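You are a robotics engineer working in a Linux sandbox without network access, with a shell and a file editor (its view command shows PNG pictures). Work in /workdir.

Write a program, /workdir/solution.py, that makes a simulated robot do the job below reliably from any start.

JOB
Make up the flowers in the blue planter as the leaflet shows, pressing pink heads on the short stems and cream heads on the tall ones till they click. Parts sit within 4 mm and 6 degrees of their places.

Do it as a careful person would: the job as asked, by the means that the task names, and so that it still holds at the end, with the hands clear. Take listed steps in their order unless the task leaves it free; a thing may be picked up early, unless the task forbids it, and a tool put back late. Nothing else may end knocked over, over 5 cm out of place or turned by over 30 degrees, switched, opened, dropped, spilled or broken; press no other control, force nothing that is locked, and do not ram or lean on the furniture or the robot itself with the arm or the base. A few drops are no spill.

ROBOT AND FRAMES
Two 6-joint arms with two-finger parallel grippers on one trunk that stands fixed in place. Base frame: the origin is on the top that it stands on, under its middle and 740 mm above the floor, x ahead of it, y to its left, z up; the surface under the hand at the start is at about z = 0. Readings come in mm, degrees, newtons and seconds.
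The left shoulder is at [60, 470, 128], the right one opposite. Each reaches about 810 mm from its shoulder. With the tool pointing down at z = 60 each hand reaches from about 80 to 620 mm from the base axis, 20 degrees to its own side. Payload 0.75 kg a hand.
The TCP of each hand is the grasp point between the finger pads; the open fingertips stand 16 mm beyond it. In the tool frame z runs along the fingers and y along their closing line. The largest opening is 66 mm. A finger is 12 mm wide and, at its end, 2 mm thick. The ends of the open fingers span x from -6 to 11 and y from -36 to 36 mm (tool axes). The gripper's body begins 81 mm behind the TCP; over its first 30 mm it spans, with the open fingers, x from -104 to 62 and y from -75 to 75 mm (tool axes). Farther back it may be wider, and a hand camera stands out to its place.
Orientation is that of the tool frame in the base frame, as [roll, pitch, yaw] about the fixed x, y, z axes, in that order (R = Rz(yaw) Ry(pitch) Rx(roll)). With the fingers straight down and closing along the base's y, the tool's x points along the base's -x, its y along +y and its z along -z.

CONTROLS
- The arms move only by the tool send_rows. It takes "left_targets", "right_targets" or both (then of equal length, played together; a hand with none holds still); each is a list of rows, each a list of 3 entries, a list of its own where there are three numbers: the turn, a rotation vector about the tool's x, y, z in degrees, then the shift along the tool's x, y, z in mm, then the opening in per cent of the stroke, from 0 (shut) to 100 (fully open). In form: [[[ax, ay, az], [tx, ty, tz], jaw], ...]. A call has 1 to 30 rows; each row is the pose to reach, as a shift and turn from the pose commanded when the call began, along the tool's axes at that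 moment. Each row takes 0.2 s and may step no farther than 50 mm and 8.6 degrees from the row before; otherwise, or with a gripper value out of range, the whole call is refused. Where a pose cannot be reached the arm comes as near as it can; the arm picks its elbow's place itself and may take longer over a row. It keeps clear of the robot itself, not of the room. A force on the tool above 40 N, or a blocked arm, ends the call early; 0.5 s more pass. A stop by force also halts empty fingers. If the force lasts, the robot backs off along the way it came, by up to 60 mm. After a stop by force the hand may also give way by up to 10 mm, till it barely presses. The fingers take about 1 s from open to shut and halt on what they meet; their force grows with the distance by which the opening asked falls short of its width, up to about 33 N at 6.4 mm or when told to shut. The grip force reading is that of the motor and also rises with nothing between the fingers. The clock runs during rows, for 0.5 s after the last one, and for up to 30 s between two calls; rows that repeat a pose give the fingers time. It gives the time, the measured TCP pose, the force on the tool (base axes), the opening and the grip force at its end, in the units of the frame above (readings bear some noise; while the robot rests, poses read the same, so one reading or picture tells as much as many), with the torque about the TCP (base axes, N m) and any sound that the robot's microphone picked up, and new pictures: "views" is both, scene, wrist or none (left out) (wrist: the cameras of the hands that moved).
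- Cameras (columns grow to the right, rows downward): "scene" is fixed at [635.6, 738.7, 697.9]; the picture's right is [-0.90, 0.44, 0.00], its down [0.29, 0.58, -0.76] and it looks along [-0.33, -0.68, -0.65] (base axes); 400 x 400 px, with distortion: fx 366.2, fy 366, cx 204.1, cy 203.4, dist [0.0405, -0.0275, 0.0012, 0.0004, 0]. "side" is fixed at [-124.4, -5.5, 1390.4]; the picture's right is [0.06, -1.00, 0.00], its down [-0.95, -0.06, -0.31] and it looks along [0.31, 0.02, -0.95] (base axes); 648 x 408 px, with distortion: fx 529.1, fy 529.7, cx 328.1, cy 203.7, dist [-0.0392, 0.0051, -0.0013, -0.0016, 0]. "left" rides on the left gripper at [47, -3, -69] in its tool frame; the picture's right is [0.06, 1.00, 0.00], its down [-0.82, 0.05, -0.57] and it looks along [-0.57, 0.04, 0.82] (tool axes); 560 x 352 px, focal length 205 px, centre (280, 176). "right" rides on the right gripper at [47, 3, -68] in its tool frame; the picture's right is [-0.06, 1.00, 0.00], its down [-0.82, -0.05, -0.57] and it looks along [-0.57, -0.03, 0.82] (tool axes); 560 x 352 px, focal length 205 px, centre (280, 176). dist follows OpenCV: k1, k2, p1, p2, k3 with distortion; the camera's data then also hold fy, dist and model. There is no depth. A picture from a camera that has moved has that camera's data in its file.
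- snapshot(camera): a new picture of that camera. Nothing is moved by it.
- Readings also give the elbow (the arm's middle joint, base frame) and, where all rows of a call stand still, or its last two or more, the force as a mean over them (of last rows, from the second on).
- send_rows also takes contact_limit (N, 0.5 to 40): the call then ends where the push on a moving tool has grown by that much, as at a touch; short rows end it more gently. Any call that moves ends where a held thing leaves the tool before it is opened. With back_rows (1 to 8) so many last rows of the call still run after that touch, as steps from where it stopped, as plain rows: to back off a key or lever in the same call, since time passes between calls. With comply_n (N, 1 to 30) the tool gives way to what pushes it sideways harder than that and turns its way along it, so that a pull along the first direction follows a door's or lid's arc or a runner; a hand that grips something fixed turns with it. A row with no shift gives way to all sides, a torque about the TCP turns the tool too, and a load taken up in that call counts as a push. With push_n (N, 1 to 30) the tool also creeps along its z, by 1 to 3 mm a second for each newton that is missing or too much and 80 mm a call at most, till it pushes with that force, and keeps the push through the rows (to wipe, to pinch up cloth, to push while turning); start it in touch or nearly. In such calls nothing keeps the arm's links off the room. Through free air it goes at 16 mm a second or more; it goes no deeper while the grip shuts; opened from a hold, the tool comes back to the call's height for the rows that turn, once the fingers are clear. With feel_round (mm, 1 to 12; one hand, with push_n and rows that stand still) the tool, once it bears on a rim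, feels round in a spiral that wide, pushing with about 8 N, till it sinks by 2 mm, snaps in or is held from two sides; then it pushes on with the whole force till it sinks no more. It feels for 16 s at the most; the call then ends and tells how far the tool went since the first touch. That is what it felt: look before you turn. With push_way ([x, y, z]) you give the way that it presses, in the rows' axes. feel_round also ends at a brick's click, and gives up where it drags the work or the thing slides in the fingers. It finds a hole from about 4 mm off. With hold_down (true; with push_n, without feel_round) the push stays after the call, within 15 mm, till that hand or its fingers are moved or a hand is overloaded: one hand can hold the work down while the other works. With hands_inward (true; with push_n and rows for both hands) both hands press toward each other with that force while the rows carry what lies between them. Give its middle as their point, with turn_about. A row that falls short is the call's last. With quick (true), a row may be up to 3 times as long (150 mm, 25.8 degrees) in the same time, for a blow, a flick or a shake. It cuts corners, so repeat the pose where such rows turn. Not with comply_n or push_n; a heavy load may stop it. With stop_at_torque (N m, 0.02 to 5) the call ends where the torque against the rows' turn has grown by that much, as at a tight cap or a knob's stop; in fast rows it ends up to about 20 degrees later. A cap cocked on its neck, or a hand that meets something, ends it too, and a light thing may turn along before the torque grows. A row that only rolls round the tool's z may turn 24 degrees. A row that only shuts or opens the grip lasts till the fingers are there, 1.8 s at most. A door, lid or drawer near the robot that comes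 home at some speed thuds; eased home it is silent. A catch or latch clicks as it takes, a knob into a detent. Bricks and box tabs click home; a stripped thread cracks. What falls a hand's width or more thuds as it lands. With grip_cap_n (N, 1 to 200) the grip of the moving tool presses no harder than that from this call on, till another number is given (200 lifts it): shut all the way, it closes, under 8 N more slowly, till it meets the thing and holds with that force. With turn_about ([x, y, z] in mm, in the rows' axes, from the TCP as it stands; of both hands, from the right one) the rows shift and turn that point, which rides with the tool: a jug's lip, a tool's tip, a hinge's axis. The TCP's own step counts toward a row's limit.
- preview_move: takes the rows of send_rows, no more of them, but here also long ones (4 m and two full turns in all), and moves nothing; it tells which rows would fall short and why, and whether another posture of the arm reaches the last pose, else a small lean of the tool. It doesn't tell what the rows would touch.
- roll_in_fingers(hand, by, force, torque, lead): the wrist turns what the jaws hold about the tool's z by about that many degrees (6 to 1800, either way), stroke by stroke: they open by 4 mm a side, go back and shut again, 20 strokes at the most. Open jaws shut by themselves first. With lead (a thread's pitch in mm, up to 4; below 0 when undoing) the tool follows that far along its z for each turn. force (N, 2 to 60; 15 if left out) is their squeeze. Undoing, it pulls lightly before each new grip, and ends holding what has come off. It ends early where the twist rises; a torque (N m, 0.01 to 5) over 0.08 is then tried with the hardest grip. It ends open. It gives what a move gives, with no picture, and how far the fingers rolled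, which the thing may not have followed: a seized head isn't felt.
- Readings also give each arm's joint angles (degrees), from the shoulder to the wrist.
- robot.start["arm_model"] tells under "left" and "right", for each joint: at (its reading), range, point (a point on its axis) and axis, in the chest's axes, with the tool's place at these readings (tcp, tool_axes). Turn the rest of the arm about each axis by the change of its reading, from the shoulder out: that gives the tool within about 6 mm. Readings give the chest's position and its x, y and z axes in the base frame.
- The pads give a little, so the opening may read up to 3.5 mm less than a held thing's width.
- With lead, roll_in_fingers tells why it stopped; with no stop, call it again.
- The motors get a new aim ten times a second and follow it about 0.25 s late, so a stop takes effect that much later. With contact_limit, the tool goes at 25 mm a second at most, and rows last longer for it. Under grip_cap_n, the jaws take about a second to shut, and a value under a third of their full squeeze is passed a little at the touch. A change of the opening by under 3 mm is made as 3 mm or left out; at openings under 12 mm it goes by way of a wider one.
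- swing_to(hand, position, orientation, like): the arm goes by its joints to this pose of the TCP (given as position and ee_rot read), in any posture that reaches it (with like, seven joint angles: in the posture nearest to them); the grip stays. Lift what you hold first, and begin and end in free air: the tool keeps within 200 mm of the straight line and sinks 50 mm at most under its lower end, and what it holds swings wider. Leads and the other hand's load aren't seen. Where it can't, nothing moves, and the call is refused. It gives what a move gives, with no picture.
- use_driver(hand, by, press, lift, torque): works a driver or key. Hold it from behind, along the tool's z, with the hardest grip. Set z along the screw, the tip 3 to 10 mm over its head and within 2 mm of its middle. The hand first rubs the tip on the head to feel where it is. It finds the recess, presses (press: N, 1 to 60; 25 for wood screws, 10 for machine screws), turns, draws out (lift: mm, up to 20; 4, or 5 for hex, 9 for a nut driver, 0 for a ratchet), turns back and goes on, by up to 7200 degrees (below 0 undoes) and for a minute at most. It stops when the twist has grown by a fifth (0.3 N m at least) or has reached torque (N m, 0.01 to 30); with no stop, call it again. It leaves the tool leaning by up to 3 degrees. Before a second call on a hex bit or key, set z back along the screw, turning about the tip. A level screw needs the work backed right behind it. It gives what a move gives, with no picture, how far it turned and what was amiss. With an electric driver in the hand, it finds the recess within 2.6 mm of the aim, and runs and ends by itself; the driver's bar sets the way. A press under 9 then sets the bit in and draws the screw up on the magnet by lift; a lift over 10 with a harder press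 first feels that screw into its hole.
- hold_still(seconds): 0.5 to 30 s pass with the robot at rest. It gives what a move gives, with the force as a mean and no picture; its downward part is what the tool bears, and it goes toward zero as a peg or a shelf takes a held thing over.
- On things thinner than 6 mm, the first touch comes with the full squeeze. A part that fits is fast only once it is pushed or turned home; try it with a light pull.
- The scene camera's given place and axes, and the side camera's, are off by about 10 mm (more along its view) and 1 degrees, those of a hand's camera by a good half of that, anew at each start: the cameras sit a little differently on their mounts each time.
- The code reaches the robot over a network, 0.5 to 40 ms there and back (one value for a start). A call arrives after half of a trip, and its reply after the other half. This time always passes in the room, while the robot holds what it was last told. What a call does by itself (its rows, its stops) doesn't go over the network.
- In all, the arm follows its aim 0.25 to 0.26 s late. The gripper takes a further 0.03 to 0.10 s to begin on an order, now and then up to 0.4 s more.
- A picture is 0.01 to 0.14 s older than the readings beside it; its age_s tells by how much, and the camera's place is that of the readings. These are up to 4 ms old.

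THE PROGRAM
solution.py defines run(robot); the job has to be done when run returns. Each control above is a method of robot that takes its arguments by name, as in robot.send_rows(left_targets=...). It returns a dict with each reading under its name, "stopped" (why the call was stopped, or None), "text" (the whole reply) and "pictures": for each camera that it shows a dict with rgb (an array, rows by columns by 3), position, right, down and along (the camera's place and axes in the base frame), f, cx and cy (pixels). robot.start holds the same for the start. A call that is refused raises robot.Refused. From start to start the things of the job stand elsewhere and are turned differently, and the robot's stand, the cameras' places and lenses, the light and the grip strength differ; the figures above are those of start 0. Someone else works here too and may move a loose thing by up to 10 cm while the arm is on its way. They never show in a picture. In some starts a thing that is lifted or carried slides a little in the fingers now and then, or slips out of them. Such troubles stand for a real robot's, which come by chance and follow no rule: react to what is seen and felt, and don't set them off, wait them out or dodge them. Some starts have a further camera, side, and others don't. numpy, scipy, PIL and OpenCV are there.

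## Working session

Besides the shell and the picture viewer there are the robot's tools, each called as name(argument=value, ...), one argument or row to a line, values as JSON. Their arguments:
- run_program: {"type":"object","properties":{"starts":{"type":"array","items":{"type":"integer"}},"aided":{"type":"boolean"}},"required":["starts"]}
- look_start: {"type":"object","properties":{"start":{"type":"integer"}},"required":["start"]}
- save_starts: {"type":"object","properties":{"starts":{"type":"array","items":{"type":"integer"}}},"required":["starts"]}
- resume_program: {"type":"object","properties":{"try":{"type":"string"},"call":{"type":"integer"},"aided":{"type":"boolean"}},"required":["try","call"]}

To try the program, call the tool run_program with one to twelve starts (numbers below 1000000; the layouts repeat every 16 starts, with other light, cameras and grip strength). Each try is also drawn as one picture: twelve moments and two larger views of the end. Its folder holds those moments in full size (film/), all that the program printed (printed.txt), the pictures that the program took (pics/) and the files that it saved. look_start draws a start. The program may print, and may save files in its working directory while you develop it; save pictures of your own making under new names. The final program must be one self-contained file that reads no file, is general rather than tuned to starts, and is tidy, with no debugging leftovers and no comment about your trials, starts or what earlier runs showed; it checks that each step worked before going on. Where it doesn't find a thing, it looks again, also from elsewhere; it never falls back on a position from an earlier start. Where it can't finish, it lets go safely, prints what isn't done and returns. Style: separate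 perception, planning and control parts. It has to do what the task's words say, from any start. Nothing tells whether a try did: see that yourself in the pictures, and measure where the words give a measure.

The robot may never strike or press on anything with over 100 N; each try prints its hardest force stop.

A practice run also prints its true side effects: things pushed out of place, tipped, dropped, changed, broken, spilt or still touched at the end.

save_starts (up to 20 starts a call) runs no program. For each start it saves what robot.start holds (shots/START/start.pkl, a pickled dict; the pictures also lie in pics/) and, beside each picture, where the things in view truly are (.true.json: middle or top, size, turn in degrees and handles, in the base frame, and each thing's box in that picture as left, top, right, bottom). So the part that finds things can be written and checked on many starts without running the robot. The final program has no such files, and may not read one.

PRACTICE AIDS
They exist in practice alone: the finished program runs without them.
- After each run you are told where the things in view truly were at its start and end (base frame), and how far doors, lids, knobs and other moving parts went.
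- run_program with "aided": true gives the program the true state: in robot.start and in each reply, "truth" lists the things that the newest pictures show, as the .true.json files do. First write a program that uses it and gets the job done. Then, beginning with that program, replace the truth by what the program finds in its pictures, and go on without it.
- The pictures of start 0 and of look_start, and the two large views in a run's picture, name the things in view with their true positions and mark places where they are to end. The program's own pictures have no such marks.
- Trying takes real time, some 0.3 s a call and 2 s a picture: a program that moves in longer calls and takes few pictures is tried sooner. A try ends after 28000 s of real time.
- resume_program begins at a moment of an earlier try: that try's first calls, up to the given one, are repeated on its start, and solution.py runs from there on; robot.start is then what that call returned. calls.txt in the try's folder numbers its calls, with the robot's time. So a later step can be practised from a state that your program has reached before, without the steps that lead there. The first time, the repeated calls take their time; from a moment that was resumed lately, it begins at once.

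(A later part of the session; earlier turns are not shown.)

```bash
cd /workdir && cat src/j_skills.py
```

```text
from i_rig import *
# ======================================================================================
# Control: handling the parts
# ======================================================================================

ROD_DEPTH, PEG_ENTERED, TRIES_PER_GRIP = 25.0, 1.0, 4
# By family of parts: the ranges and slopes from which to watch one go in, and the spots to be seen round its seat.
WATCH = {'block': ((250, 300, 380, 480), (22, 32, 42), np.array([[x, 0, 5] for x in (-130, -60, 60, 130)])),
         'head': ((135, 165, 210, 280, 380), (10, 2, 20, 32), np.outer([-6, 0, 6, 14], UP)),
         **dict.fromkeys(('sprig', 'stem'), ((165, 200, 260, 340, 450), (33, 24, 45), np.outer([1, 12, 30, 55], UP)))}
# How well (mm) the seat has to be measured before a part is led in.
AIM_WITHIN = {'block': 1.3, 'sprig': 1.2, 'stem': 1.2, 'head': 0.7}


class Astray(Setback):
    """What a part was to go into or onto is not where it was."""


class Taken(Setback):
    """The stem that a head was to go onto already bears one."""


def backed(tool, by):
    return shifted(tool, -by * tool[:3, 2])


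def has_slipped(held, grip):
    """Whether a held part sits so differently from a planned grip that the plan no longer holds."""
    slide = carry(inverse(held.frame), GRIP_POINT) - carry(grip.tool, GRIP_POINT)
    return abs(slide[2]) > 6 or held.axis @ grip.tool[2, :3] < np.cos(10 * DEG)


class Place:
    """Where a part belongs: on a base, at a seat given in the base's frame, sunk in by a depth."""

    def __init__(self, kind, base, seat, depth):
        self.kind, self.base, self.seat, self.depth = kind, base, np.array(seat, float), depth

    @property
    def frame(self):
        return self.base.frame @ pose(self.seat - self.depth * UP)

    def goal(self):
        """A rod is let go part way in, and slides home by itself; the block had better not be turned round."""
        early = self.depth - ROD_DEPTH if self.base.kind == 'block' else 0
        return Goal(shifted(self.frame, early * UP) @ spins_for(self.kind), True,
                    np.array([0, 4]) if self.kind == 'block' else 0)

    def part(self):
        """A part as it would sit here."""
        return Thing(self.kind, self.frame)

    def holds(self, part):
        """Whether a part is believed to be in this place."""
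        return part.kind == self.kind and part.axis[2] > 0.99 and norm(part.at(0) - self.frame[:3, 3]) < 6

    def settle(self, part):
        """Takes it that a part is in this place."""
        part.frame = laid_level(self.frame, pose(self.frame[:3, 3], part.frame[:3, :3]))
        part.fitted = True
        return part


class Skills:
    """Picks parts up, hands them over, puts them down and fits them; a step that fails raises a setback."""

    def __init__(self, rig):
        self.rig = rig

    @property
    def room(self):
        return self.rig.room

    @contextlib.contextmanager
    def way_out(self, arm, opening, tool=None):
        """After a setback at close quarters, a hand that holds nothing opens and goes back to a pose."""
        tool = arm.tool if tool is None else tool
        try:
            yield
        except Setback:
            if not arm.held:
                arm.grip(opening)
                arm.go_straight(tool, 8)
            raise

    def confirm(self, arm, thing, reach, may_hide=False):
        """Refines where a loose thing is, by the camera of the hand that goes for it; a setback if it isn't there.

        From close by it may be hidden, as a sprig's stalk is behind its leaves; it is then left where it was seen.
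        """
        fit = refit_thing(thing, arm.look(), reach, self.rig.screens([thing]))
        log('confirm', thing.kind, round(fit.agreement, 2), len(fit.hits), fit.moved[:3], fit.moved[3:] / DEG)  # dev
        show('confirm', *[(view, fit.frame, fit) for view in fit.views])  # dev
        if may_hide and len(fit.hits) < 8:
            return
        if fit.agreement < LEAST_AGREEMENT or thing.kind == 'block' and fits_farther_along(fit):
            raise Setback(f'the {thing.kind} is not where it was', thing.middle)
        thing.frame = fit.frame
        thing.settled()

    @staticmethod
    def close_on(arm, thing, grasp, where=None):
        """Moves in the last bit and shuts the fingers."""
        arm.creep(np.zeros(3), grasp[:3, 3], grasp[:3, 2])
        if (grasp[:3, 3] - arm.tool[:3, 3]) @ grasp[:3, 2] > 4:
            raise Setback(f'the fingers did not get round the {thing.kind}', where)
        part = inverse(arm.tool) @ thing.frame
        arm.grip(0)
        log('closed', arm.opening, arm.link.reply[arm.hand + '_finger_force'], between_pads(thing.kind, part)[:3, 3], between_pads(thing.kind, part)[:3, 2])  # dev
        if not is_held_width(thing.kind, arm.opening):
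            raise Setback(f'the fingers did not shut on the {thing.kind}', where)
        arm.held, arm.tries_left = Thing(thing.kind, between_pads(thing.kind, part)), TRIES_PER_GRIP

    def pick(self, thing, motion):
        """Takes a loose thing and lifts it, looking at it again and again on the way in."""
        rig, arm = self.rig, self.rig.arms[motion.hand]
        rig.park(rig.other(arm))
        rig.move(arm, motion.postures[0])
        self.confirm(arm, thing, 7)
        arm.grip(motion.opening)
        with self.way_out(arm, motion.opening):
            for back in (30, 9):
                motion = rig.planner.adjusted_pick(thing, motion)
                grasp = arm.model.tool(motion.postures[AT_PART])
                if motion.cost > WORST_COST or pose_gap(grasp, arm.tool)[1] > 35 * DEG:
                    raise Setback(f'the {thing.kind} lies otherwise than it seemed')
                rig.slide(arm, backed(grasp, back), 8)
                self.confirm(arm, thing, 4, may_hide=True)
            self.close_on(arm, thing, grasp, thing.middle)
            self.room.things.remove(thing)
            lifted = arm.go_straight(shifted(arm.tool, PICK_WAY[-1][1] * UP), 8)
            rig.check_hold(arm)
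            if not lifted:
                self.let_go(arm)
                raise Setback(f'the {thing.kind} could not be lifted', thing.middle)

    def let_go(self, arm):
        """Opens the fingers; gives the part as it was let go."""
        part, arm.held = Thing(arm.held.kind, arm.tool @ arm.held.frame), None
        arm.grip(OPENING[family(part.kind)][1])
        self.room.things.append(part)
        return part

    @staticmethod
    def draw_back(arm):
        arm.go_straight(backed(arm.tool, PLACE_WAY[-1][0]), 8)

    def hand_over(self, give, take):
        """Passes the held part to the other hand, whose camera leads it to its grip."""
        rig = self.rig
        giver, taker = rig.arms[give.hand], rig.arms[take.hand]
        rig.park(taker)
        rig.move(giver, give.postures[-1])
        taker.grip(take.opening)
        rig.move(taker, take.postures[0])
        seen = Thing(giver.held.kind, giver.held.frame)
        with self.way_out(taker, take.opening):
            for back in (30, 9):
                view = taker.look()
                rig.check_hold(giver)
                fit = find_held(seen, giver.hand, view, rig.screens((), [giver]), False)
                if fit is None:
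                    raise Setback(f'the {seen.kind} is not to be seen in the fingers')
                log('handover', round(fit.agreement, 2), len(fit.hits), fit.moved[:3], fit.moved[3:] / DEG)  # dev
                show('handover', (view, giver.tool @ fit.frame, fit))  # dev
                seen.frame, giver.held.frame = fit.frame, between_pads(seen.kind, fit.frame)
                if has_slipped(giver.held, give.grip):
                    raise Setback(f'the {seen.kind} has slipped in the fingers')
                part = Thing(seen.kind, giver.tool @ fit.frame)
                grasps = part.frame @ spins_for(part.kind, 2) @ take.grip.tool
                grasp = min(grasps, key=lambda tool: pose_gap(tool, taker.tool)[1])
                rig.slide(taker, backed(grasp, back), 8)
            # Should this grip miss, the part sits otherwise than it seems, and is better put down and taken anew.
            giver.tries_left = min(giver.tries_left, 0)
            self.close_on(taker, part, grasp)
        giver.held = None
        giver.grip(give.opening)
        giver.go_straight(backed(giver.tool, HANDOVER_WAY[0][0]), 8)
        rig.check_hold(taker)
        rig.park(giver)

    def put_down(self, motion):
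        """Sets the held part down on the table; gives the part."""
        rig, arm = self.rig, self.rig.arms[motion.hand]
        rig.park(rig.other(arm))
        rig.move(arm, motion.postures[0])
        down = arm.model.tool(motion.postures[AT_PART])
        with self.way_out(arm, motion.opening):
            rig.slide(arm, shifted(down, 12 * UP), 8)
        arm.creep(np.zeros(3), down[:3, 3] - 2 * UP, -UP, 2.0, 4.0)
        part = self.let_go(arm).settled()
        self.draw_back(arm)
        return part

    def lower_and_release(self, arm):
        """Lets the held part down where the hand is, for want of a better way to be rid of it."""
        start, (centres, radii) = arm.tool, arm.model.balls(arm.q, arm.opening, arm.load)
        arm.go_straight(shifted(start, -(centres[:, 2] - radii - 4).min() * UP), 5, contact_limit=15)
        self.let_go(arm)
        arm.go_straight(start, 8)

    def fit(self, place, motion):
        """Brings the held part to its place and fits it there; gives the part."""
        rig, arm = self.rig, self.rig.arms[motion.hand]
        watcher = rig.other(arm)
        rig.park(watcher)
        rig.move(arm, motion.postures[0])
        level, home = arm.tool[2, 3], True
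        try:
            gauge = self.line_up(arm, watcher, place, motion.grip)
            if place.kind == 'block':
                self.seat_block(arm, place, gauge)
            elif 'head' in place.kind:
                home = self.press_head(arm, watcher, place, gauge)
            else:
                self.insert_rod(arm, gauge)
        except Setback:
            if arm.held:
                arm.go_straight(shifted(arm.tool, max(level - arm.tool[2, 3], 0) * UP), 6)
            else:
                arm.grip(motion.opening)
                self.draw_back(arm)
            raise
        part = place.settle(self.let_go(arm))
        part.home = home
        self.draw_back(arm)
        return part

    def measure(self, arm, watcher, place, gauge):
        """Takes a picture into the gauge; gives what is amiss: 'part' or 'base' not shown, or the place 'taken'."""
        view, screens = watcher.look(), self.rig.screens([place.base], [arm])
        self.rig.check_hold(arm)
        part = find_held(gauge.part, arm.hand, view, screens + gauge.base.solids(), True)
        held = Thing(place.kind, arm.tool @ (part or gauge.part).frame)
        screens += held.solids()
        if 'head' in place.kind and gauge.last is None and shows_part(view, place.part(), screens, 0.55):
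            return ['taken']
        base = find_base(gauge.base, place.seat, view, screens)
        log('gauge', *[fit and (round(fit.agreement, 2), len(fit.hits), round(fit.end_seen(end), 2)) for fit, end in ((part, 0), (base, place.seat[2]))])  # dev
        show('gauge', (view, held.frame, part or Fit(SHAPES[place.kind], held.frame, [], [1] * 6)), (view, (base or gauge.base).frame, base or Fit(SHAPES[place.base.kind], held.frame, [], [1] * 6)))  # dev
        if part and base:
            gauge.add(view.eye, part, base)
            arm.held.frame = between_pads(place.kind, part.frame)
        return [name for name, fit in (('part', part), ('base', base)) if not fit]

    def line_up(self, arm, watcher, place, grip):
        """Brings the part's foot just above its seat, watched from two sides by the other hand's camera."""
        rig, gauge, unseen = self.rig, Gauge(arm.held, place.base, place.seat), []
        ranges, slopes, spots = WATCH[family(place.kind)]
        seat, spots = carry(place.base.frame, place.seat), carry(place.base.frame, place.seat + spots)
        green = [solid for thing in self.room.things if thing is not place.base
                 and family(thing.kind) in ('sprig', 'stem') for solid in thing.solids()]
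        sight = Sight(spots, ranges, slopes, [place.base], green * (place.kind != 'block'))
        if place.kind == 'block':
            sight.used.append(carry(place.base.frame, 300 * EX))
        for _ in range(5):
            first = gauge.last is None
            sight.points = np.vstack([spots] + [carry(arm.tool, arm.held.at(5))] * first)
            if not rig.turn_to(watcher, sight):
                break
            eye, missing = carry(watcher.tool, watcher.model.mount[:3, 3]), self.measure(arm, watcher, place, gauge)
            if missing:
                unseen += missing
                sight.useless.append(eye)
                if unseen.count('taken') > 1:
                    raise Taken(f'the {place.base.kind} already bears a head')
                if first and unseen.count('base') > 1:
                    break
                continue
            sight.used = [eye] + sight.used * (not first)
            if has_slipped(arm.held, grip):
                raise Setback(f'the {place.kind} has slipped in the fingers')
            if first:
                rig.slide(arm, gauge.over_seat(arm.tool, 24), 8)
                rig.slide(arm, gauge.over_seat(arm.tool, 14), 5)
                if 'head' in place.kind:
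                    self.measure(arm, watcher, place, gauge)
            elif gauge.spread < AIM_WITHIN[family(place.kind)]:
                break
        if gauge.last is None and 'base' in unseen:
            raise Astray(f'the {place.base.kind} is not where it was', seat)
        if gauge.spread > 2 * AIM_WITHIN[family(place.kind)]:
            raise Setback(f'the {place.kind} and its place cannot be seen well', None if 'part' in unseen else seat)
        drift = (carry(gauge.base.frame, place.seat) - seat) * [0.4, 0.4, 0]
        self.room.move_arrangement(place.base, shifted(place.base.frame, drift))
        rig.slide(arm, gauge.over_seat(arm.tool, 10), 4)
        return gauge

    def find_opening(self, arm, gauge, depth, resistance):
        """Lowers the foot so far into its seat; where it lands on the rim, feels round for the opening."""
        arm.creep(gauge.foot, gauge.goal + 2.5 * UP, -UP, 2.5)
        arm.creep(gauge.foot, gauge.goal - depth * UP, -UP, 1.5, resistance)
        if gauge.depth(arm.tool) < depth - 2:
            log('feeling at', gauge.depth(arm.tool), gauge.goal - carry(arm.tool, gauge.foot))  # dev
            above = gauge.goal + (1.5 - gauge.depth(arm.tool)) * UP
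            arm.relax()
            self.rig.slide(arm, shifted(arm.tool, above + 3 * UP - carry(arm.tool, gauge.foot)), 2)
            arm.creep(gauge.foot, above, -UP, 1.5, resistance)
            arm.push_down(5, feel_round=5)
        self.rig.check_hold(arm)

    def sink(self, arm, gauge, depth):
        """Lowers a part that has entered its seat straight down to a depth; gives by how much it falls short."""
        to_go = depth - gauge.depth(arm.tool)
        if to_go < -4:
            self.rig.slide(arm, shifted(arm.tool, -to_go * UP), 5)
        elif gauge.depth(arm.tool) > 3.5:
            arm.creep(gauge.foot, carry(arm.tool, gauge.foot) - to_go * UP, -UP, 4.5, 8.0)
        log('depth', gauge.depth(arm.tool))  # dev
        self.rig.check_hold(arm)
        return depth - gauge.depth(arm.tool)

    def seat_block(self, arm, place, gauge):
        """If one end catches on the rim, the block swivels; it is then drawn lengthwise till that end drops in."""
        self.find_opening(arm, gauge, 8, 6.0)
        short = self.sink(arm, gauge, place.depth + 3)
        for way in (gauge.base.frame[:3, 0], -gauge.base.frame[:3, 0]):
            if 7 < short < place.depth - 5:
                arm.relax()
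                self.rig.slide(arm, shifted(arm.tool, 7 * UP), 3)
                arm.creep(gauge.foot, gauge.goal + 9 * way - gauge.depth(arm.tool) * UP, way)
                short = self.sink(arm, gauge, place.depth + 3)
        if short > 7:
            raise Setback('the block did not go into the planter')
        self.slide_back(arm, gauge)
        self.room.move_arrangement(place.base, shifted(place.base.frame, gauge.aside(arm.tool) * 0.7))

    @staticmethod
    def slide_back(arm, gauge):
        """If seating the block has dragged the planter, slides both back to where the planter stood."""
        arm.relax()
        aside = gauge.aside(arm.tool)
        log('dragged', aside)  # dev
        if norm(aside) > 3:
            arm.creep(gauge.foot, carry(arm.tool, gauge.foot) - aside, -unit(aside), 2.5, 14.0)
            arm.relax()
            log('slid back', gauge.aside(arm.tool))  # dev

    def insert_rod(self, arm, gauge):
        self.find_opening(arm, gauge, 5, 4.0)
        if self.sink(arm, gauge, ROD_DEPTH) > 6:
            raise Setback(f'the {arm.held.kind} did not go into its hole')

    def press(self, arm, gauge, least=-np.inf):
        """Presses the head ever harder; true at its click. Gives up if it is held up above the least depth."""
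        link, free = self.rig.link, arm.force[2]
        clicks = link.clicks
        arm.creep(gauge.foot, gauge.goal - 2.5 * UP, -UP, 1.2, 4.0, 0.75)
        for _ in range(18):
            log('      press', round(arm.force[2] - free, 1), round(gauge.depth(arm.tool), 1))  # dev
            if link.clicks > clicks or arm.force[2] - free > 9 and gauge.depth(arm.tool) < least:
                break
            if not arm.lean(-(4 if arm.force[2] < 34 else 14) * UP):
                break
        return link.clicks > clicks

    def has_caught(self, arm, watcher, place, gauge):
        """Lifts the head a little and looks whether it has caught on its stem; if so, lowers it again."""
        arm.relax()
        arm.creep(gauge.foot, carry(arm.tool, gauge.foot) + 17 * UP, UP, 4.0)
        view, screens = watcher.look(), self.rig.screens([place.base], [arm])
        self.rig.check_hold(arm)
        part = find_held(gauge.part, arm.hand, view, screens + gauge.base.solids(), True) or gauge.part
        caught = comes_along(gauge.base, Thing(place.kind, arm.tool @ part.frame), view, screens)
        if caught:
            arm.creep(gauge.foot, gauge.goal + 3 * UP, -UP, 3.0)
        return caught

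    @staticmethod
    def loosen(arm):
        """Opens the fingers for a moment, so that a head that sits askew on its stem can right itself."""
        arm.relax()
        arm.grip(arm.opening + 8)
        arm.relax()
        arm.grip(0)

    def press_head(self, arm, watcher, place, gauge):
        """Presses the head onto its stem; true if it clicked, false if it is on but did not."""
        arm.creep(gauge.foot, gauge.goal + 4.5 * UP, -UP, 2.0)
        self.measure(arm, watcher, place, gauge)
        clicked = self.press(arm, gauge, PEG_ENTERED)
        if not clicked:
            before = gauge.depth(arm.tool)
            arm.relax()
            if gauge.depth(arm.tool) > before + 1.5:
                clicked = self.press(arm, gauge, PEG_ENTERED)
        if not clicked:
            if not self.has_caught(arm, watcher, place, gauge):
                raise Setback(f'the {place.kind} missed its stem')
            clicked = self.press(arm, gauge)
        for _ in range(3):
            if not clicked:
                self.loosen(arm)
                self.rig.check_hold(arm)
                clicked = self.press(arm, gauge)
        arm.relax()
        return clicked

    def check_fitted(self, part, watcher):
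        """Looks whether a part sits in its place, from further sides if the first doesn't bear that out."""
        rig, verdicts = self.rig, []
        screens = rig.screens([part], [rig.other(watcher)])
        spot = part.at(min(60, LENGTH[part.kind] / 2 + 15))
        sight = Sight(spot[None], (200, 260, 340, 450), (30, 15, 45), [part])
        for looks_left in (2, 1, 0):
            view = watcher.look()
            verdicts.append(shows_part(view, part, screens))
            sight.useless.append(view.eye)
            if verdicts[-1] or not looks_left or not rig.turn_to(watcher, sight):
                break
        return any(verdicts) or False not in verdicts
```

```bash
cd /workdir && cat dev/devlog.py dev/tools.py dev/build.py && cat src/h_arm.py
```

```text
"""development logging: out.txt, overlay pictures, checkpoints"""
import pickle,time,os,sys
import numpy as np
S=dict(f=None,calls=0,clock=0,n=0,stop=None,show=True,robot=None)
class Stop(BaseException): pass
def fmt(a):
    if isinstance(a,np.ndarray): return np.array2string(a,precision=1 if np.abs(a).max(initial=0)>1.01 else 2,suppress_small=True,max_line_width=200,separator=' ')
    if isinstance(a,(float,np.floating)): return f'{a:.2f}'.rstrip('0').rstrip('.')
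    if isinstance(a,(list,tuple)): return '['+' '.join(map(fmt,a))+']'
    return str(a)
def log(*a,job=None):
    if S['f'] is None: return
    print(S['calls'],*map(fmt,a),*([f"t={S['clock']:.0f} cpu={time.process_time():.0f} mb={__import__('resource').getrusage(0).ru_maxrss//1024}"] if job else []),file=S['f'],flush=True)
    if job:
        r=job.rig.link.robot; job.rig.link.robot=None; rep=job.rig.link.reply; job.rig.link.reply={k:v for k,v in rep.items() if k!='pictures'}
        pickle.dump(job,open(f"job{S['calls']}.pkl",'wb')); job.rig.link.robot=r; job.rig.link.reply=rep
        if S['stop'] and S['stop'](a): raise Stop()
def show(tag,*items):
    if S['f'] is None or not S['show']: return
    import cv2
    from d_fit import outline,find_edges,carry
    from mont import mont
    ims=[]
    for v,frame,fit in items:
        o=list(outline(v,frame,fit.shape,fit.above,fit.screens))
        c=np.vstack([px for _,_,px,_ in o]) if o else np.array([[0,0],[559,351]])
        m=(c.min(0)+c.max(0))/2; r=max(np.ptp(c,axis=0).max()/2+12,35)
        lo=np.clip(m-r,0,[550,342]).astype(int); hi=np.clip(m+r,lo+8,[560,352]).astype(int); zoom=330/max(hi-lo)
        im=cv2.resize(np.clip(v.rgb[lo[1]:hi[1],lo[0]:hi[0]]*(170/v.model.table_colour),0,255).astype(np.uint8),None,fx=zoom,fy=zoom,interpolation=cv2.INTER_CUBIC)
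        for piece,P,px,n in o:
            mm,w=find_edges(v,piece.colour,px,n,1.5)
            for p,ww in zip(px,w): cv2.circle(im,tuple(((p-lo+.5)*zoom).astype(int)),1,(255,255,0) if ww>.5 else (255,0,0),-1)
        im=cv2.copyMakeBorder(im,0,max(0,330-im.shape[0]),0,max(0,330-im.shape[1]),0)[:330,:330].copy()
        cv2.putText(im,f"{S['calls']} {tag} {v.hand[0]} {fit.agreement:.2f}",(3,14),0,.5,(0,255,255)); ims.append(im)
    S['n']+=1
    cv2.imwrite(f"s_{S['calls']:04d}_{S['n']:03d}_{tag}.jpg",np.hstack(ims)[...,::-1])
SKIP=('stops so far','stopped in','left_','right_','chest','text','truth','pictures','clock','arm_model')
class Rec:
    def __init__(s,robot,calls=0):
        s.r=robot; s.start=robot.start; s.Refused=robot.Refused; S['f']=open('out.txt','w'); S['calls']=calls; s.g=open('log.pkl','wb'); s.keep('start',{},robot.start)
    def keep(s,name,k,r):
        import cv2
        d=dict(r); d['pictures']={h:dict(p,rgb=cv2.imencode('.png',p['rgb'])[1]) for h,p in (r.get('pictures') or {}).items() if h in('left','right')}
        pickle.dump((S['calls'],name,k,d),s.g); s.g.flush()
    def __getattr__(s,name):
        def f(**k):
            r=getattr(s.r,name)(**k); S['calls']+=1; S['clock']=r.get('clock',S['clock']); s.keep(name,k,r)
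            ex={k:v for k,v in r.items() if not k.startswith(SKIP) and 'allow' not in k and v}
            if ex: log('   !',name,ex)
            return r
        return f
def final(job):
    from a_geom import inverse,carry,pose,axis_turn,DEG,norm
    from b_parts import HOLES
    r=job.rig.link.robot.snapshot(camera='scene'); T=r.get('truth')
    if not T: return
    T=T['things'] if isinstance(T,dict) else T
    pl=[a for a in T if 'planter' in a['name']]
    if not pl: return
    F=inverse(pose(pl[0]['centre'],axis_turn(2,pl[0]['yaw']*DEG))); H=np.vstack([HOLES,-HOLES]); bad=[]
    for a in T:
        n=a['name']; p=carry(F,np.array(a['centre'],float))
        if 'planter' in n: continue
        z={'block':11,'sprig':47,'short':53,'tall':76.5,'pink':130,'cream':177}[next(k for k in('block','sprig','short','tall','pink','cream',' ') if k in n)] if any(k in n for k in('block','sprig','short','tall','pink','cream')) else None
        if z is None: continue
        e=norm(p[:2]) if 'block' in n else norm(H[:,:2]-p[:2]).min()
        bad.append(f"{n.split()[0] if 'flower' in n else n.split()[-1]}:{e:.0f},{p[2]-z:.0f},{a['tilt']:.0f}"+'!!'*bool(e>3.5 or abs(p[2]-z)>2 or a['tilt']>5))
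    log('TRUTH',' '.join(bad))
def main(robot,resume=None,stop=None,patch=None):
    import k_job,traceback
    S['stop']=stop
    if resume:
        job=pickle.load(open(f'/workdir/runs/{resume[0]}/job{resume[1]}.pkl','rb')); job.rig.link.robot=Rec(robot,resume[1]); job.rig.link.reply={**job.rig.link.reply,**robot.start}
    else: job=k_job.Job(Rec(robot))
    if patch: patch(job)
    try: job.run(); log('END',job=job); final(job)
    except Stop: pass
    except Exception: log('CRASH',traceback.format_exc()); raise
def drops(job):
    """lets parts fall on their way, to practise the recovery"""
    import h_arm,zlib
    seed=zlib.crc32(str(job.rig.link.reply['left_position']).encode()); R=np.random.default_rng(seed)
    kinds=['sprig','short stem','pink head','tall stem','cream head']
    plan={k:[int(R.integers(3)),R.uniform(.1,1)] for k in R.choice(kinds,3,replace=False)}
    if R.random()<.4: plan['block']=[0,R.uniform(.1,1)]
    log('DROPS',plan); orig=h_arm.Arm.travel; follow=h_arm.Arm.follow
    def travel(self,corners,pace=.85):
        p=self.held and plan.get(self.held.kind)
        if p:
            p[0]-=1
            if p[0]==-1:
                self.follow=lambda path:follow(self,path[:max(2,int(p[1]*len(path)))])
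                orig(self,corners,pace); del self.follow
                log('SETBACK (injected drop)',self.held.kind,(self.tool@self.held.frame)[:3,3].round())
                self.grip(min(self.opening+14,66)); self.grip(0); return False
        return orig(self,corners,pace)
    h_arm.Arm.travel=travel
def halfpress(job):
    """misses and half presses on purpose, saving what the watcher sees after the lift"""
    import j_skills,copy
    from j_skills import UP,shifted,Setback,heading
    R=np.random.default_rng(1); seen=set(); orig=j_skills.Skills.press_head
    def keep(self,arm,watcher,place,gauge,tag):
        arm.relax(); depth=gauge.depth(arm.tool)
        self.rig.slide(arm,shifted(arm.tool,(depth+16)*UP),4)
        view=watcher.look(); T=self.rig.link.reply.get('truth'); log('SAMPLE',tag,depth)
        pickle.dump(dict(tag=tag,view=view,gauge=gauge,tool=arm.tool,hand=arm.hand,screens=self.rig.screens([place.base],[arm]),truth=T,depth=depth,seat=place.seat),open(f"half{S['calls']}.pkl",'wb'))
    def press_head(self,arm,watcher,place,gauge):
        arm.creep(gauge.foot,gauge.goal+4.5*UP,-UP,2.0); self.measure(arm,watcher,place,gauge)
        key=id(place.base)
        if key not in seen:
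            seen.add(key); goal=gauge.goal.copy(); gauge.goal=goal+R.uniform(2,3.5)*heading(R.uniform(0,7))
            if self.press(arm,gauge,1.6): return True
            keep(self,arm,watcher,place,gauge,'miss'); raise Setback('(injected miss)')
        free=arm.force[2]; want=R.uniform(6,13); clicks=self.rig.link.clicks
        arm.creep(gauge.foot,gauge.goal-2.5*UP,-UP,1.2,4.0,0.75)
        for _ in range(5):
            if arm.force[2]-free>want: break
            arm.lean(-4*UP)
        keep(self,arm,watcher,place,gauge,'half')
        if self.rig.link.clicks>clicks: arm.creep(gauge.foot,gauge.goal-9*UP,-UP,3); return True
        return orig(self,arm,watcher,place,gauge)
    j_skills.Skills.press_head=press_head
def jam(job):
    """weak presses, misses and pulled-out stems on purpose"""
    import j_skills
    from j_skills import UP,heading,Skills
    R=np.random.default_rng(2); press,caught,head=Skills.press,Skills.has_caught,Skills.press_head
    todo=['weak2','pull','miss','weak3','pull','miss','weak2']; seen=set(); now=dict(mode=None,left=0)
    def press_head(self,arm,watcher,place,gauge):
        key=tuple(np.round(np.linalg.solve(job.done[('block',None)].frame,place.frame)[:2,3]/12)); now['mode']=None
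        if key not in seen and todo:
            seen.add(key); now['mode']=todo.pop(0); now['left']={'weak2':2,'weak3':3,'pull':9,'miss':1}[now['mode']]; log('SETBACK (injected)',now['mode'])
        return head(self,arm,watcher,place,gauge)
    def weak(self,arm,gauge,least=-np.inf):
        if not now['mode'] or now['left']<=0: return press(self,arm,gauge,least)
        now['left']-=1
        if now['mode']=='miss':
            gauge.goal=gauge.goal+R.uniform(2,3.5)*heading(R.uniform(0,7)); return press(self,arm,gauge,least)
        free=arm.force[2]; clicks=self.rig.link.clicks
        arm.creep(gauge.foot,gauge.goal-2.5*UP,-UP,1.2,4.0,0.75)
        for _ in range(4):
            if arm.force[2]-free>8: break
            arm.lean(-4*UP)
        log('   weak press',gauge.depth(arm.tool)); return self.rig.link.clicks>clicks
    def has_caught(self,arm,watcher,place,gauge):
        if now['mode']=='pull':
            arm.relax(); return False
        r=caught(self,arm,watcher,place,gauge); log('SETBACK (info) caught',r); return r
    Skills.press,Skills.has_caught,Skills.press_head=weak,has_caught,press_head
def clumsy(job):
    """last-resort put-downs and missed handovers on purpose"""
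    import j_skills,k_job
    from j_skills import Skills,backed
    ways,close,over=k_job.Job.ways_on,Skills.close_on,Skills.hand_over; todo={'sprig':2,'short stem':1,'pink head':1,'cream head':2}; now=dict(miss=0,n=0)
    def ways_on(self,arm,place):
        k=arm.held.kind
        if k in todo:
            todo[k]-=1
            if todo[k]==0: arm.tries_left=-2; log('SETBACK (injected) lay down',k)
        return ways(self,arm,place)
    def hand_over(self,give,take):
        now['n']+=1; now['miss']=now['n'] in (1,4)
        try: return over(self,give,take)
        finally: now['miss']=0
    def close_on(arm,thing,grasp,where=None):
        if now['miss']:
            log('SETBACK (injected) missed handover'); grasp=backed(grasp,45); arm.go_straight(backed(grasp,5),8)
        return close(arm,thing,grasp,where)
    k_job.Job.ways_on,Skills.hand_over,Skills.close_on=ways_on,hand_over,staticmethod(close_on)
def blind(job):
    import j_skills
    j_skills.fits_farther_along=lambda fit:False
def doubt(job):
    """the check of the first head of each kind fails on purpose"""
    from j_skills import Skills
    check=Skills.check_fitted; seen=set()
    def check_fitted(self,part,watcher):
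        r=check(self,part,watcher)
        if 'head' in part.kind and part.kind not in seen:
            seen.add(part.kind); log('SETBACK (injected) doubt'); return False
        return r
    Skills.check_fitted=check_fitted
import sys,pickle,time,json,glob; sys.path.insert(0,'/workdir/src'); sys.path.insert(0,'/workdir/dev')
import importlib,os
for _m in sorted(os.listdir('/workdir/src')):
    if _m.endswith('.py'): exec(f'from {_m[:-3]} import *')
from mont import mont
np.set_printoptions(linewidth=200,suppress=True,precision=2)
def old_views(run,E=None,tag=''):
    L=pickle.load(open(f'/workdir/runs/{run}/log.pkl','rb')); E=E or {h:ArmModel(h,L[0]) for h in SIDE}; V=[]
    for l in L[1:]:
        for h,p in l.get('pictures',{}).items():
            if h in SIDE and l['tag'].startswith(tag):
                v=View(E,h,l); v.l=l; v.tag=l['tag']; V.append(v)
    return E,V
def open_mask0(v):
    dark=(cv2.blur(v.rgb.max(2),(3,3))<70).astype(np.uint8); dark[:120]=0
    dark=cv2.morphologyEx(dark,cv2.MORPH_OPEN,np.ones((5,5),np.uint8))
    return cv2.dilate(dark,np.ones((3,3),np.uint8))==0
def ortho(v,origin,ex,ey,w,h,res=0.25):
    """picture resampled on a plane: origin at the centre, ex right, ey up"""
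    a=(np.arange(int(w/res))+.5)*res-w/2;b=h/2-(np.arange(int(h/res))+.5)*res
    P=np.array(origin,float)+a[None,:,None]*np.array(ex,float)+b[:,None,None]*np.array(ey,float)
    uv,d=v.project(P); uv[d<1]=-9
    return cv2.remap(v.rgb,uv[...,0].astype(np.float32),uv[...,1].astype(np.float32),cv2.INTER_CUBIC)
def grid(im,w,h,res,step=10,x0=0,y0=0):
    im=im.copy();o=im.copy()
    for x in np.arange(np.ceil((x0-w/2)/step)*step,x0+w/2,step):
        c=int(round((x-x0+w/2)/res-.5));cv2.line(o,(c,0),(c,im.shape[0]),(255,255,255),1);cv2.putText(im,'%d'%x,(c+1,im.shape[0]-3),0,.35,(255,255,0),1)
    for y in np.arange(np.ceil((y0-h/2)/step)*step,y0+h/2,step):
        c=int(round((h/2-(y-y0))/res-.5));cv2.line(o,(0,c),(im.shape[1],c),(255,255,255),1);cv2.putText(im,'%d'%y,(1,c-2),0,.35,(255,255,0),1)
    return cv2.addWeighted(im,.7,o,.3,0)
def survey_run(s): return f'01{5 if s<8 else 6}_start{s}'
def all_truth(L):
    T={}
    for l in L:
        t=l.get('truth') or []
        for a in (t['things'] if isinstance(t,dict) else t): T[(a['name'],tuple(a['centre']))]=a
    return list(T.values())
def true_axis(a): return np.sin(a['tilt']*DEG)*heading((a['yaw']-90)*DEG)+np.cos(a['tilt']*DEG)*UP
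def load_survey(s):
    E,P=pickle.load(open(f'/workdir/runs/{survey_run(s)}/cal.pkl','rb'))
    L=pickle.load(open(f'/workdir/runs/{survey_run(s)}/log.pkl','rb'))
    V=old_views(survey_run(s),E,'survey')[1]
    for h in SIDE: E[h].table_colour=measure_table_colour([v for v in V if v.hand==h])
    return E,V,all_truth(L[:20]),P
def level_warp(v,im,z,res=2,x0=-120,x1=860,y0=-720,y1=720):
    xs=np.arange(x1,x0,-res);ys=np.arange(y1,y0,-res)
    P=np.stack(np.broadcast_arrays(xs[:,None],ys[None],z),-1); uv,d=v.project(P); uv[d<1]=-9
    return cv2.remap(im,uv[...,0].astype(np.float32),uv[...,1].astype(np.float32),cv2.INTER_LINEAR,borderValue=[np.nan]*4)

def overlay(v,frame,shape,zoom=5,pad=10,size=None,edges=True):
    o=list(outline(v,frame,shape)); 
    c=v.project(carry(frame,np.vstack([p.corners for p in shape])))[0]
    lo=np.clip(c.min(0)-pad,0,[550,342]).astype(int); hi=np.clip(c.max(0)+pad,lo+8,[560,352]).astype(int)
    if size: zoom=size/max(hi-lo)
    im=np.clip(v.rgb[lo[1]:hi[1],lo[0]:hi[0]]*(170/v.model.table_colour),0,255).astype(np.uint8)
    im=cv2.resize(im,None,fx=zoom,fy=zoom,interpolation=cv2.INTER_CUBIC)
    for piece,P,px,n in o:
        m,w=find_edges(v,piece.colour,px,n,1.5)
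        for p,nn,mm,ww in zip(px,n,m,w):
            cv2.circle(im,tuple(((p-lo+.5)*zoom).astype(int)),1,(255,255,0) if ww>.5 else (255,0,0),-1)
    return im
def true_frame(a,O=np.zeros(3)):
    c=np.array(a['centre'])+O; n=a['name']
    if 'planter' in n or 'block' in n: return pose(c-UP*a['size'][2]/2,axis_turn(2,a['yaw']*DEG))
    ax=true_axis(a); return upright_frame(c-ax*a['size'][2]/2,ax)
def kind_of(a):
    n=a['name']
    for k,w in (('planter','planter'),('block','block'),('sprig','sprig'),('short stem','short'),('tall stem','tall'),('pink head','pink'),('cream head','cream')):
        if w in n: return k

def stream(run,lo=0,hi=10**9):
    """{call: (name,args,reply)} with decoded pictures"""
    out={}
    with open(f'/workdir/runs/{run}/log.pkl','rb') as f:
        while True:
            try: c,n,k,d=pickle.load(f)
            except EOFError: break
            if c>hi: break
            if c>=lo:
                d['pictures']={h:dict(p,rgb=cv2.imdecode(p['rgb'],1)) for h,p in d['pictures'].items()}
                out[c]=(n,k,d)
    return out
def load_job(run,call=None):
    js=sorted(int(f.split('job')[-1][:-4]) for f in glob.glob(f'/workdir/runs/{run}/job*.pkl'))
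    c=max([j for j in js if call is None or j<=call] or js[:1])
    return pickle.load(open(f'/workdir/runs/{run}/job{c}.pkl','rb'))
def set_reply(job,S,call):
    rep=dict(job.rig.link.reply)
    for c in sorted(S):
        if c<=call: rep.update(S[c][2])
    job.rig.link.reply=rep
def truths(d,word=''):
    t=d.get('truth') or []
    return [a for a in (t['things'] if isinstance(t,dict) else t) if word in a['name']]
"""build.py [dev|final]: writes solution.py (dev stub or the self-contained program)"""
import sys,glob,re
mode=sys.argv[1] if len(sys.argv)>1 else 'final'
if mode=='dev':
    extra=sys.argv[2] if len(sys.argv)>2 else ''
    open('/workdir/solution.py','w').write("import os,sys; os.environ['OMP_NUM_THREADS']='1'; sys.path[:0]=['/workdir/src','/workdir/dev']\nimport devlog\ndef run(robot): devlog.main(robot"+(', '+extra if extra else '')+")\n")
else:
    parts=[]
    for f in sorted(glob.glob('/workdir/src/[a-z]_*.py')):
        L=[l for l in open(f).read().split('\n') if not re.match(r'from [a-z]_\w+ import \*',l) and not l.endswith('# dev')]
        parts.append('\n'.join(L).strip('\n'))
    head=open('/workdir/src/header.txt').read()
    out=head+'\n\n\n'.join(parts)+'\n'
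    open('/workdir/final.py','w').write(out)
    if mode=='final': open('/workdir/solution.py','w').write(out)
    print(len(out.split('\n')),'lines; longest',max(map(len,out.split('\n'))))
from g_plan import *
# ======================================================================================
# Control: one arm
# ======================================================================================

ROW_SHIFT, ROW_TURN, ROWS_PER_CALL = 47.0, 8.3 * DEG, 30
JOINT_STIFFNESS = np.array([145, 250, 400, 55, 113, 30]) * 1000.0


class Setback(Exception):
    """A step has not worked; where tells round which point things should be looked at again."""

    def __init__(self, text, where=None):
        super().__init__(text)
        self.where = where


def dead_band(hand, q):
    """The middle and the half width of the lead that each joint's aim needs before the joint moves."""
    _, _, wrist, tool = arm_frames(hand, q)
    reach = (0.6 * wrist[:3, 3] + 0.4 * tool[:3, 3] - shoulder(hand)) @ heading(q[0])
    return (np.array([0, -0.1 - 0.003 * reach, -0.2, 0, -0.05, 0]) * DEG,
            np.array([0.1, 0.1 + 0.0019 * abs(reach), 0.35, 0.2, 0.25, 0.2]) * DEG)


def row_cost(a, b):
    far, angle = pose_gap(a, b)
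    return max(far / ROW_SHIFT, angle / ROW_TURN)


class Arm:
    """Moves an arm along paths given in joint readings, leading its soft joints by what they lag."""

    def __init__(self, link, hand):
        self.link, self.model, self.hand = link, link.models[hand], hand
        self.jaw = 100 * min(self.opening / FULL_OPENING, 1.0)
        self.aim, self.aim_known, self.trust_lead, self.creeping = self.q, False, False, False
        # What the fingers hold, in the tool frame, and how many more tries it is worth in this grip.
        self.held, self.tries_left = None, 0
        # The postures that it has gone through since it was last parked.
        self.trail = collections.deque(maxlen=24)

    @property
    def q(self):
        return read_joints(self.link.reply, self.hand)

    @property
    def tool(self):
        return self.model.tool(self.q)

    @property
    def opening(self):
        return self.link.reply[self.hand + '_width']

    @property
    def force(self):
        return np.array(self.link.reply[self.hand + '_force'])

    @property
    def load(self):
        return self.held.balls() if self.held else NO_LOAD

    def solids(self):
        return self.model.solids(self.q, self.opening, self.load)

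    def take_up_aim(self):
        """Where the command is not known, as after a stop, commands the pose at which the arm rests."""
        if not self.aim_known:
            aim = self.q + dead_band(self.hand, self.q)[0]
            target = forward(self.hand, aim)
            with contextlib.suppress(Setback):
                self.link.call('swing_to', hand=self.hand, position=target[:3, 3].tolist(),
                               orientation=Rotation.from_matrix(target[:3, :3]).as_euler('xyz', True).tolist())
                self.aim, self.aim_known, self.trust_lead = aim, True, False

    def lead(self):
        """Where each joint's aim lies in its dead band (-1 to 1), and by how much beyond that band."""
        middle, half = dead_band(self.hand, self.q)
        lead = self.aim - self.q - middle
        side = np.clip(lead / half, -1, 1)
        return side, (lead - side * half) * self.trust_lead

    def aims_for(self, path):
        (side, extra), last, aims = self.lead(), self.q, []
        for q in path:
            side = np.clip(side + (q - last) / (0.05 * DEG), -1, 1)
            extra = extra * np.exp(-np.abs(q - last).max() / (60 * DEG))
            middle, half = dead_band(self.hand, q)
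            aims.append(q + middle + side * half + extra)
            last = q
        return aims

    def send(self, aims, **options):
        """Sends joint aims as rows; false if the robot cut them short."""
        steps, self.creeping = [], False
        for before, after in zip([self.aim] + aims, aims):
            count = max(1, int(np.ceil(row_cost(forward(self.hand, before), forward(self.hand, after)))))
            steps += list(np.linspace(before, after, count + 1)[1:])
        for first in range(0, len(steps), ROWS_PER_CALL):
            part = np.array(steps[first:first + ROWS_PER_CALL])
            rows = [[(turn_vector(row[:3, :3]) / DEG).tolist(), row[:3, 3].tolist(), self.jaw]
                    for row in inverse(forward(self.hand, self.aim)) @ forward(self.hand, part)]
            reply = self.link.call('send_rows', **{self.hand + '_targets': rows}, **options)
            self.aim = part[-1]
            if reply['stopped'] or any('out of reach' in key for key in reply):
                self.aim, self.aim_known = self.q, False
                return False
        return True

    def follow(self, path, **options):
        """One row for each of the path's postures."""
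        self.take_up_aim()
        done = self.send(self.aims_for(path), **options)
        self.trust_lead = True
        return done

    def travel(self, corners, pace=0.85):
        """Goes through the postures on straight joint lines, easing in and out of each."""
        path = []
        for a, b in zip([self.q] + list(corners), corners):
            fine = np.linspace(a, b, 25)
            tools = forward(self.hand, fine)
            reached = np.cumsum([0] + [max(row_cost(*pair), np.abs(b - a).max() / (240 * DEG), 1e-6)
                                       for pair in zip(tools, tools[1:])])
            count = int(np.ceil(reached[-1] / pace)) + 2
            speed = np.minimum(1, 0.35 * np.minimum(np.arange(1, count + 1), np.arange(count, 0, -1)))
            at = np.cumsum(speed) / speed.sum() * reached[-1]
            path += list(np.stack([np.interp(at, reached, joint) for joint in fine.T], 1))
        return self.follow(path)

    def go_straight(self, target, step=12.0, **options):
        """Moves the tool on a straight line by step mm a row; false if that can't be done."""
        path = self.model.joints(pose_line(self.tool, target, step), self.q[4] < 0)
        if not np.all(np.abs(np.diff(np.vstack([self.q, path]), axis=0)) < 30 * DEG):
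            return False
        return self.follow(path, **options)

    def nudge(self, shift):
        """Shifts the aim a little."""
        self.take_up_aim()
        return self.send([joints_for(self.hand, shifted(forward(self.hand, self.aim), shift), self.aim[4] < 0)])

    def take_up_slack(self, way):
        """Leads the shoulder and the elbow most of the way through their dead bands, so as to go off along a way."""
        self.take_up_aim()
        q = self.q
        change = joints_for(self.hand, shifted(forward(self.hand, q), way), q[4] < 0) - q
        toward = np.sign(change) * (np.abs(change) > 0.02 * DEG) * [0, 1, 1, 0, 0, 0]
        slack = toward * np.maximum(0.6 - toward * self.lead()[0], 0) * dead_band(self.hand, q)[1]
        if np.abs(slack).max() > 0.15 * DEG:
            self.send([self.aim + slack])

    def creep(self, point, goal, way, step=3.0, resistance=8.0, within=None):
        """Brings a point of the tool frame to a goal along a way, by steps that also take out the sideways error.

        It slows down unless that error is within so much (a step, if left out). False if it is held up, that is,
        if it stays where it is while the push grows by more than the resistance.
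        """
        if not self.creeping:
            self.take_up_slack(way)
        first = -self.force @ way
        most, reached = first + resistance + 4, (goal - carry(self.tool, point)) @ way
        for _ in range(40):
            miss, push = goal - carry(self.tool, point), -self.force @ way
            ahead = miss @ way
            log('      creep', miss, self.force)  # dev
            if ahead < 0.5:
                self.creeping = True
                return True
            if ahead < reached - 0.6 * step:
                most, reached = min(push, first + 10) + resistance, ahead
            aside = miss - ahead * way
            pace = step * max(1 / (1 + (norm(aside) / (within or step)) ** 4), 0.12 if within else 0.3)
            if push > most or not self.nudge(0.6 * aside + min(ahead + 0.3, pace) * way):
                break
        return False

    def lean(self, force):
        """Adds to the joints' aims what it takes for the tool to press by so much more without giving way."""
        q = self.q
        slope = (forward(self.hand, q + 1e-5 * np.eye(6))[:, :3, 3] - forward(self.hand, q)[:3, 3]) / 1e-5
        return self.send([self.aim + slope @ force / JOINT_STIFFNESS] * 2)

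    def relax(self):
        """Takes back the joints' lead, so that the tool presses on nothing."""
        self.take_up_aim()
        self.send([self.q + dead_band(self.hand, self.q)[0]] * 2)

    def grip(self, opening):
        """Sets the fingers to an opening in mm; 0 shuts them with full force."""
        self.take_up_aim()
        self.jaw = float(np.clip(100 * opening / FULL_OPENING, 0, 100))
        self.send([self.aim] * 3)

    def push_down(self, force, **options):
        """Lets the tool creep downward until it presses with the force."""
        self.take_up_aim()
        way = forward(self.hand, self.aim)[:3, :3].T @ -UP
        self.send([self.aim] * 3, push_n=force, push_way=way.tolist(), **options)
        self.aim, self.aim_known = self.q, False

    def look(self):
        return View(self.link.models, self.hand, self.link.picture(self.hand))


class Link:
    """The robot, with its latest readings and a count of the clicks that it has heard."""

    def __init__(self, robot):
        self.robot, self.reply, self.clicks = robot, robot.start, 0
        self.models = {hand: ArmModel(hand, robot.start) for hand in SIDE}

    def call(self, name, **arguments):
        try:
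            self.reply = getattr(self.robot, name)(**arguments)
        except self.robot.Refused as refusal:
            raise Setback(f'the robot refused a move: {refusal}') from None
        self.clicks += any(word in str(self.reply.get('heard')) for word in ('snap', 'click'))
        return self.reply

    def picture(self, camera):
        self.reply = {**self.reply, **self.robot.snapshot(camera=camera)}
        return self.reply
```

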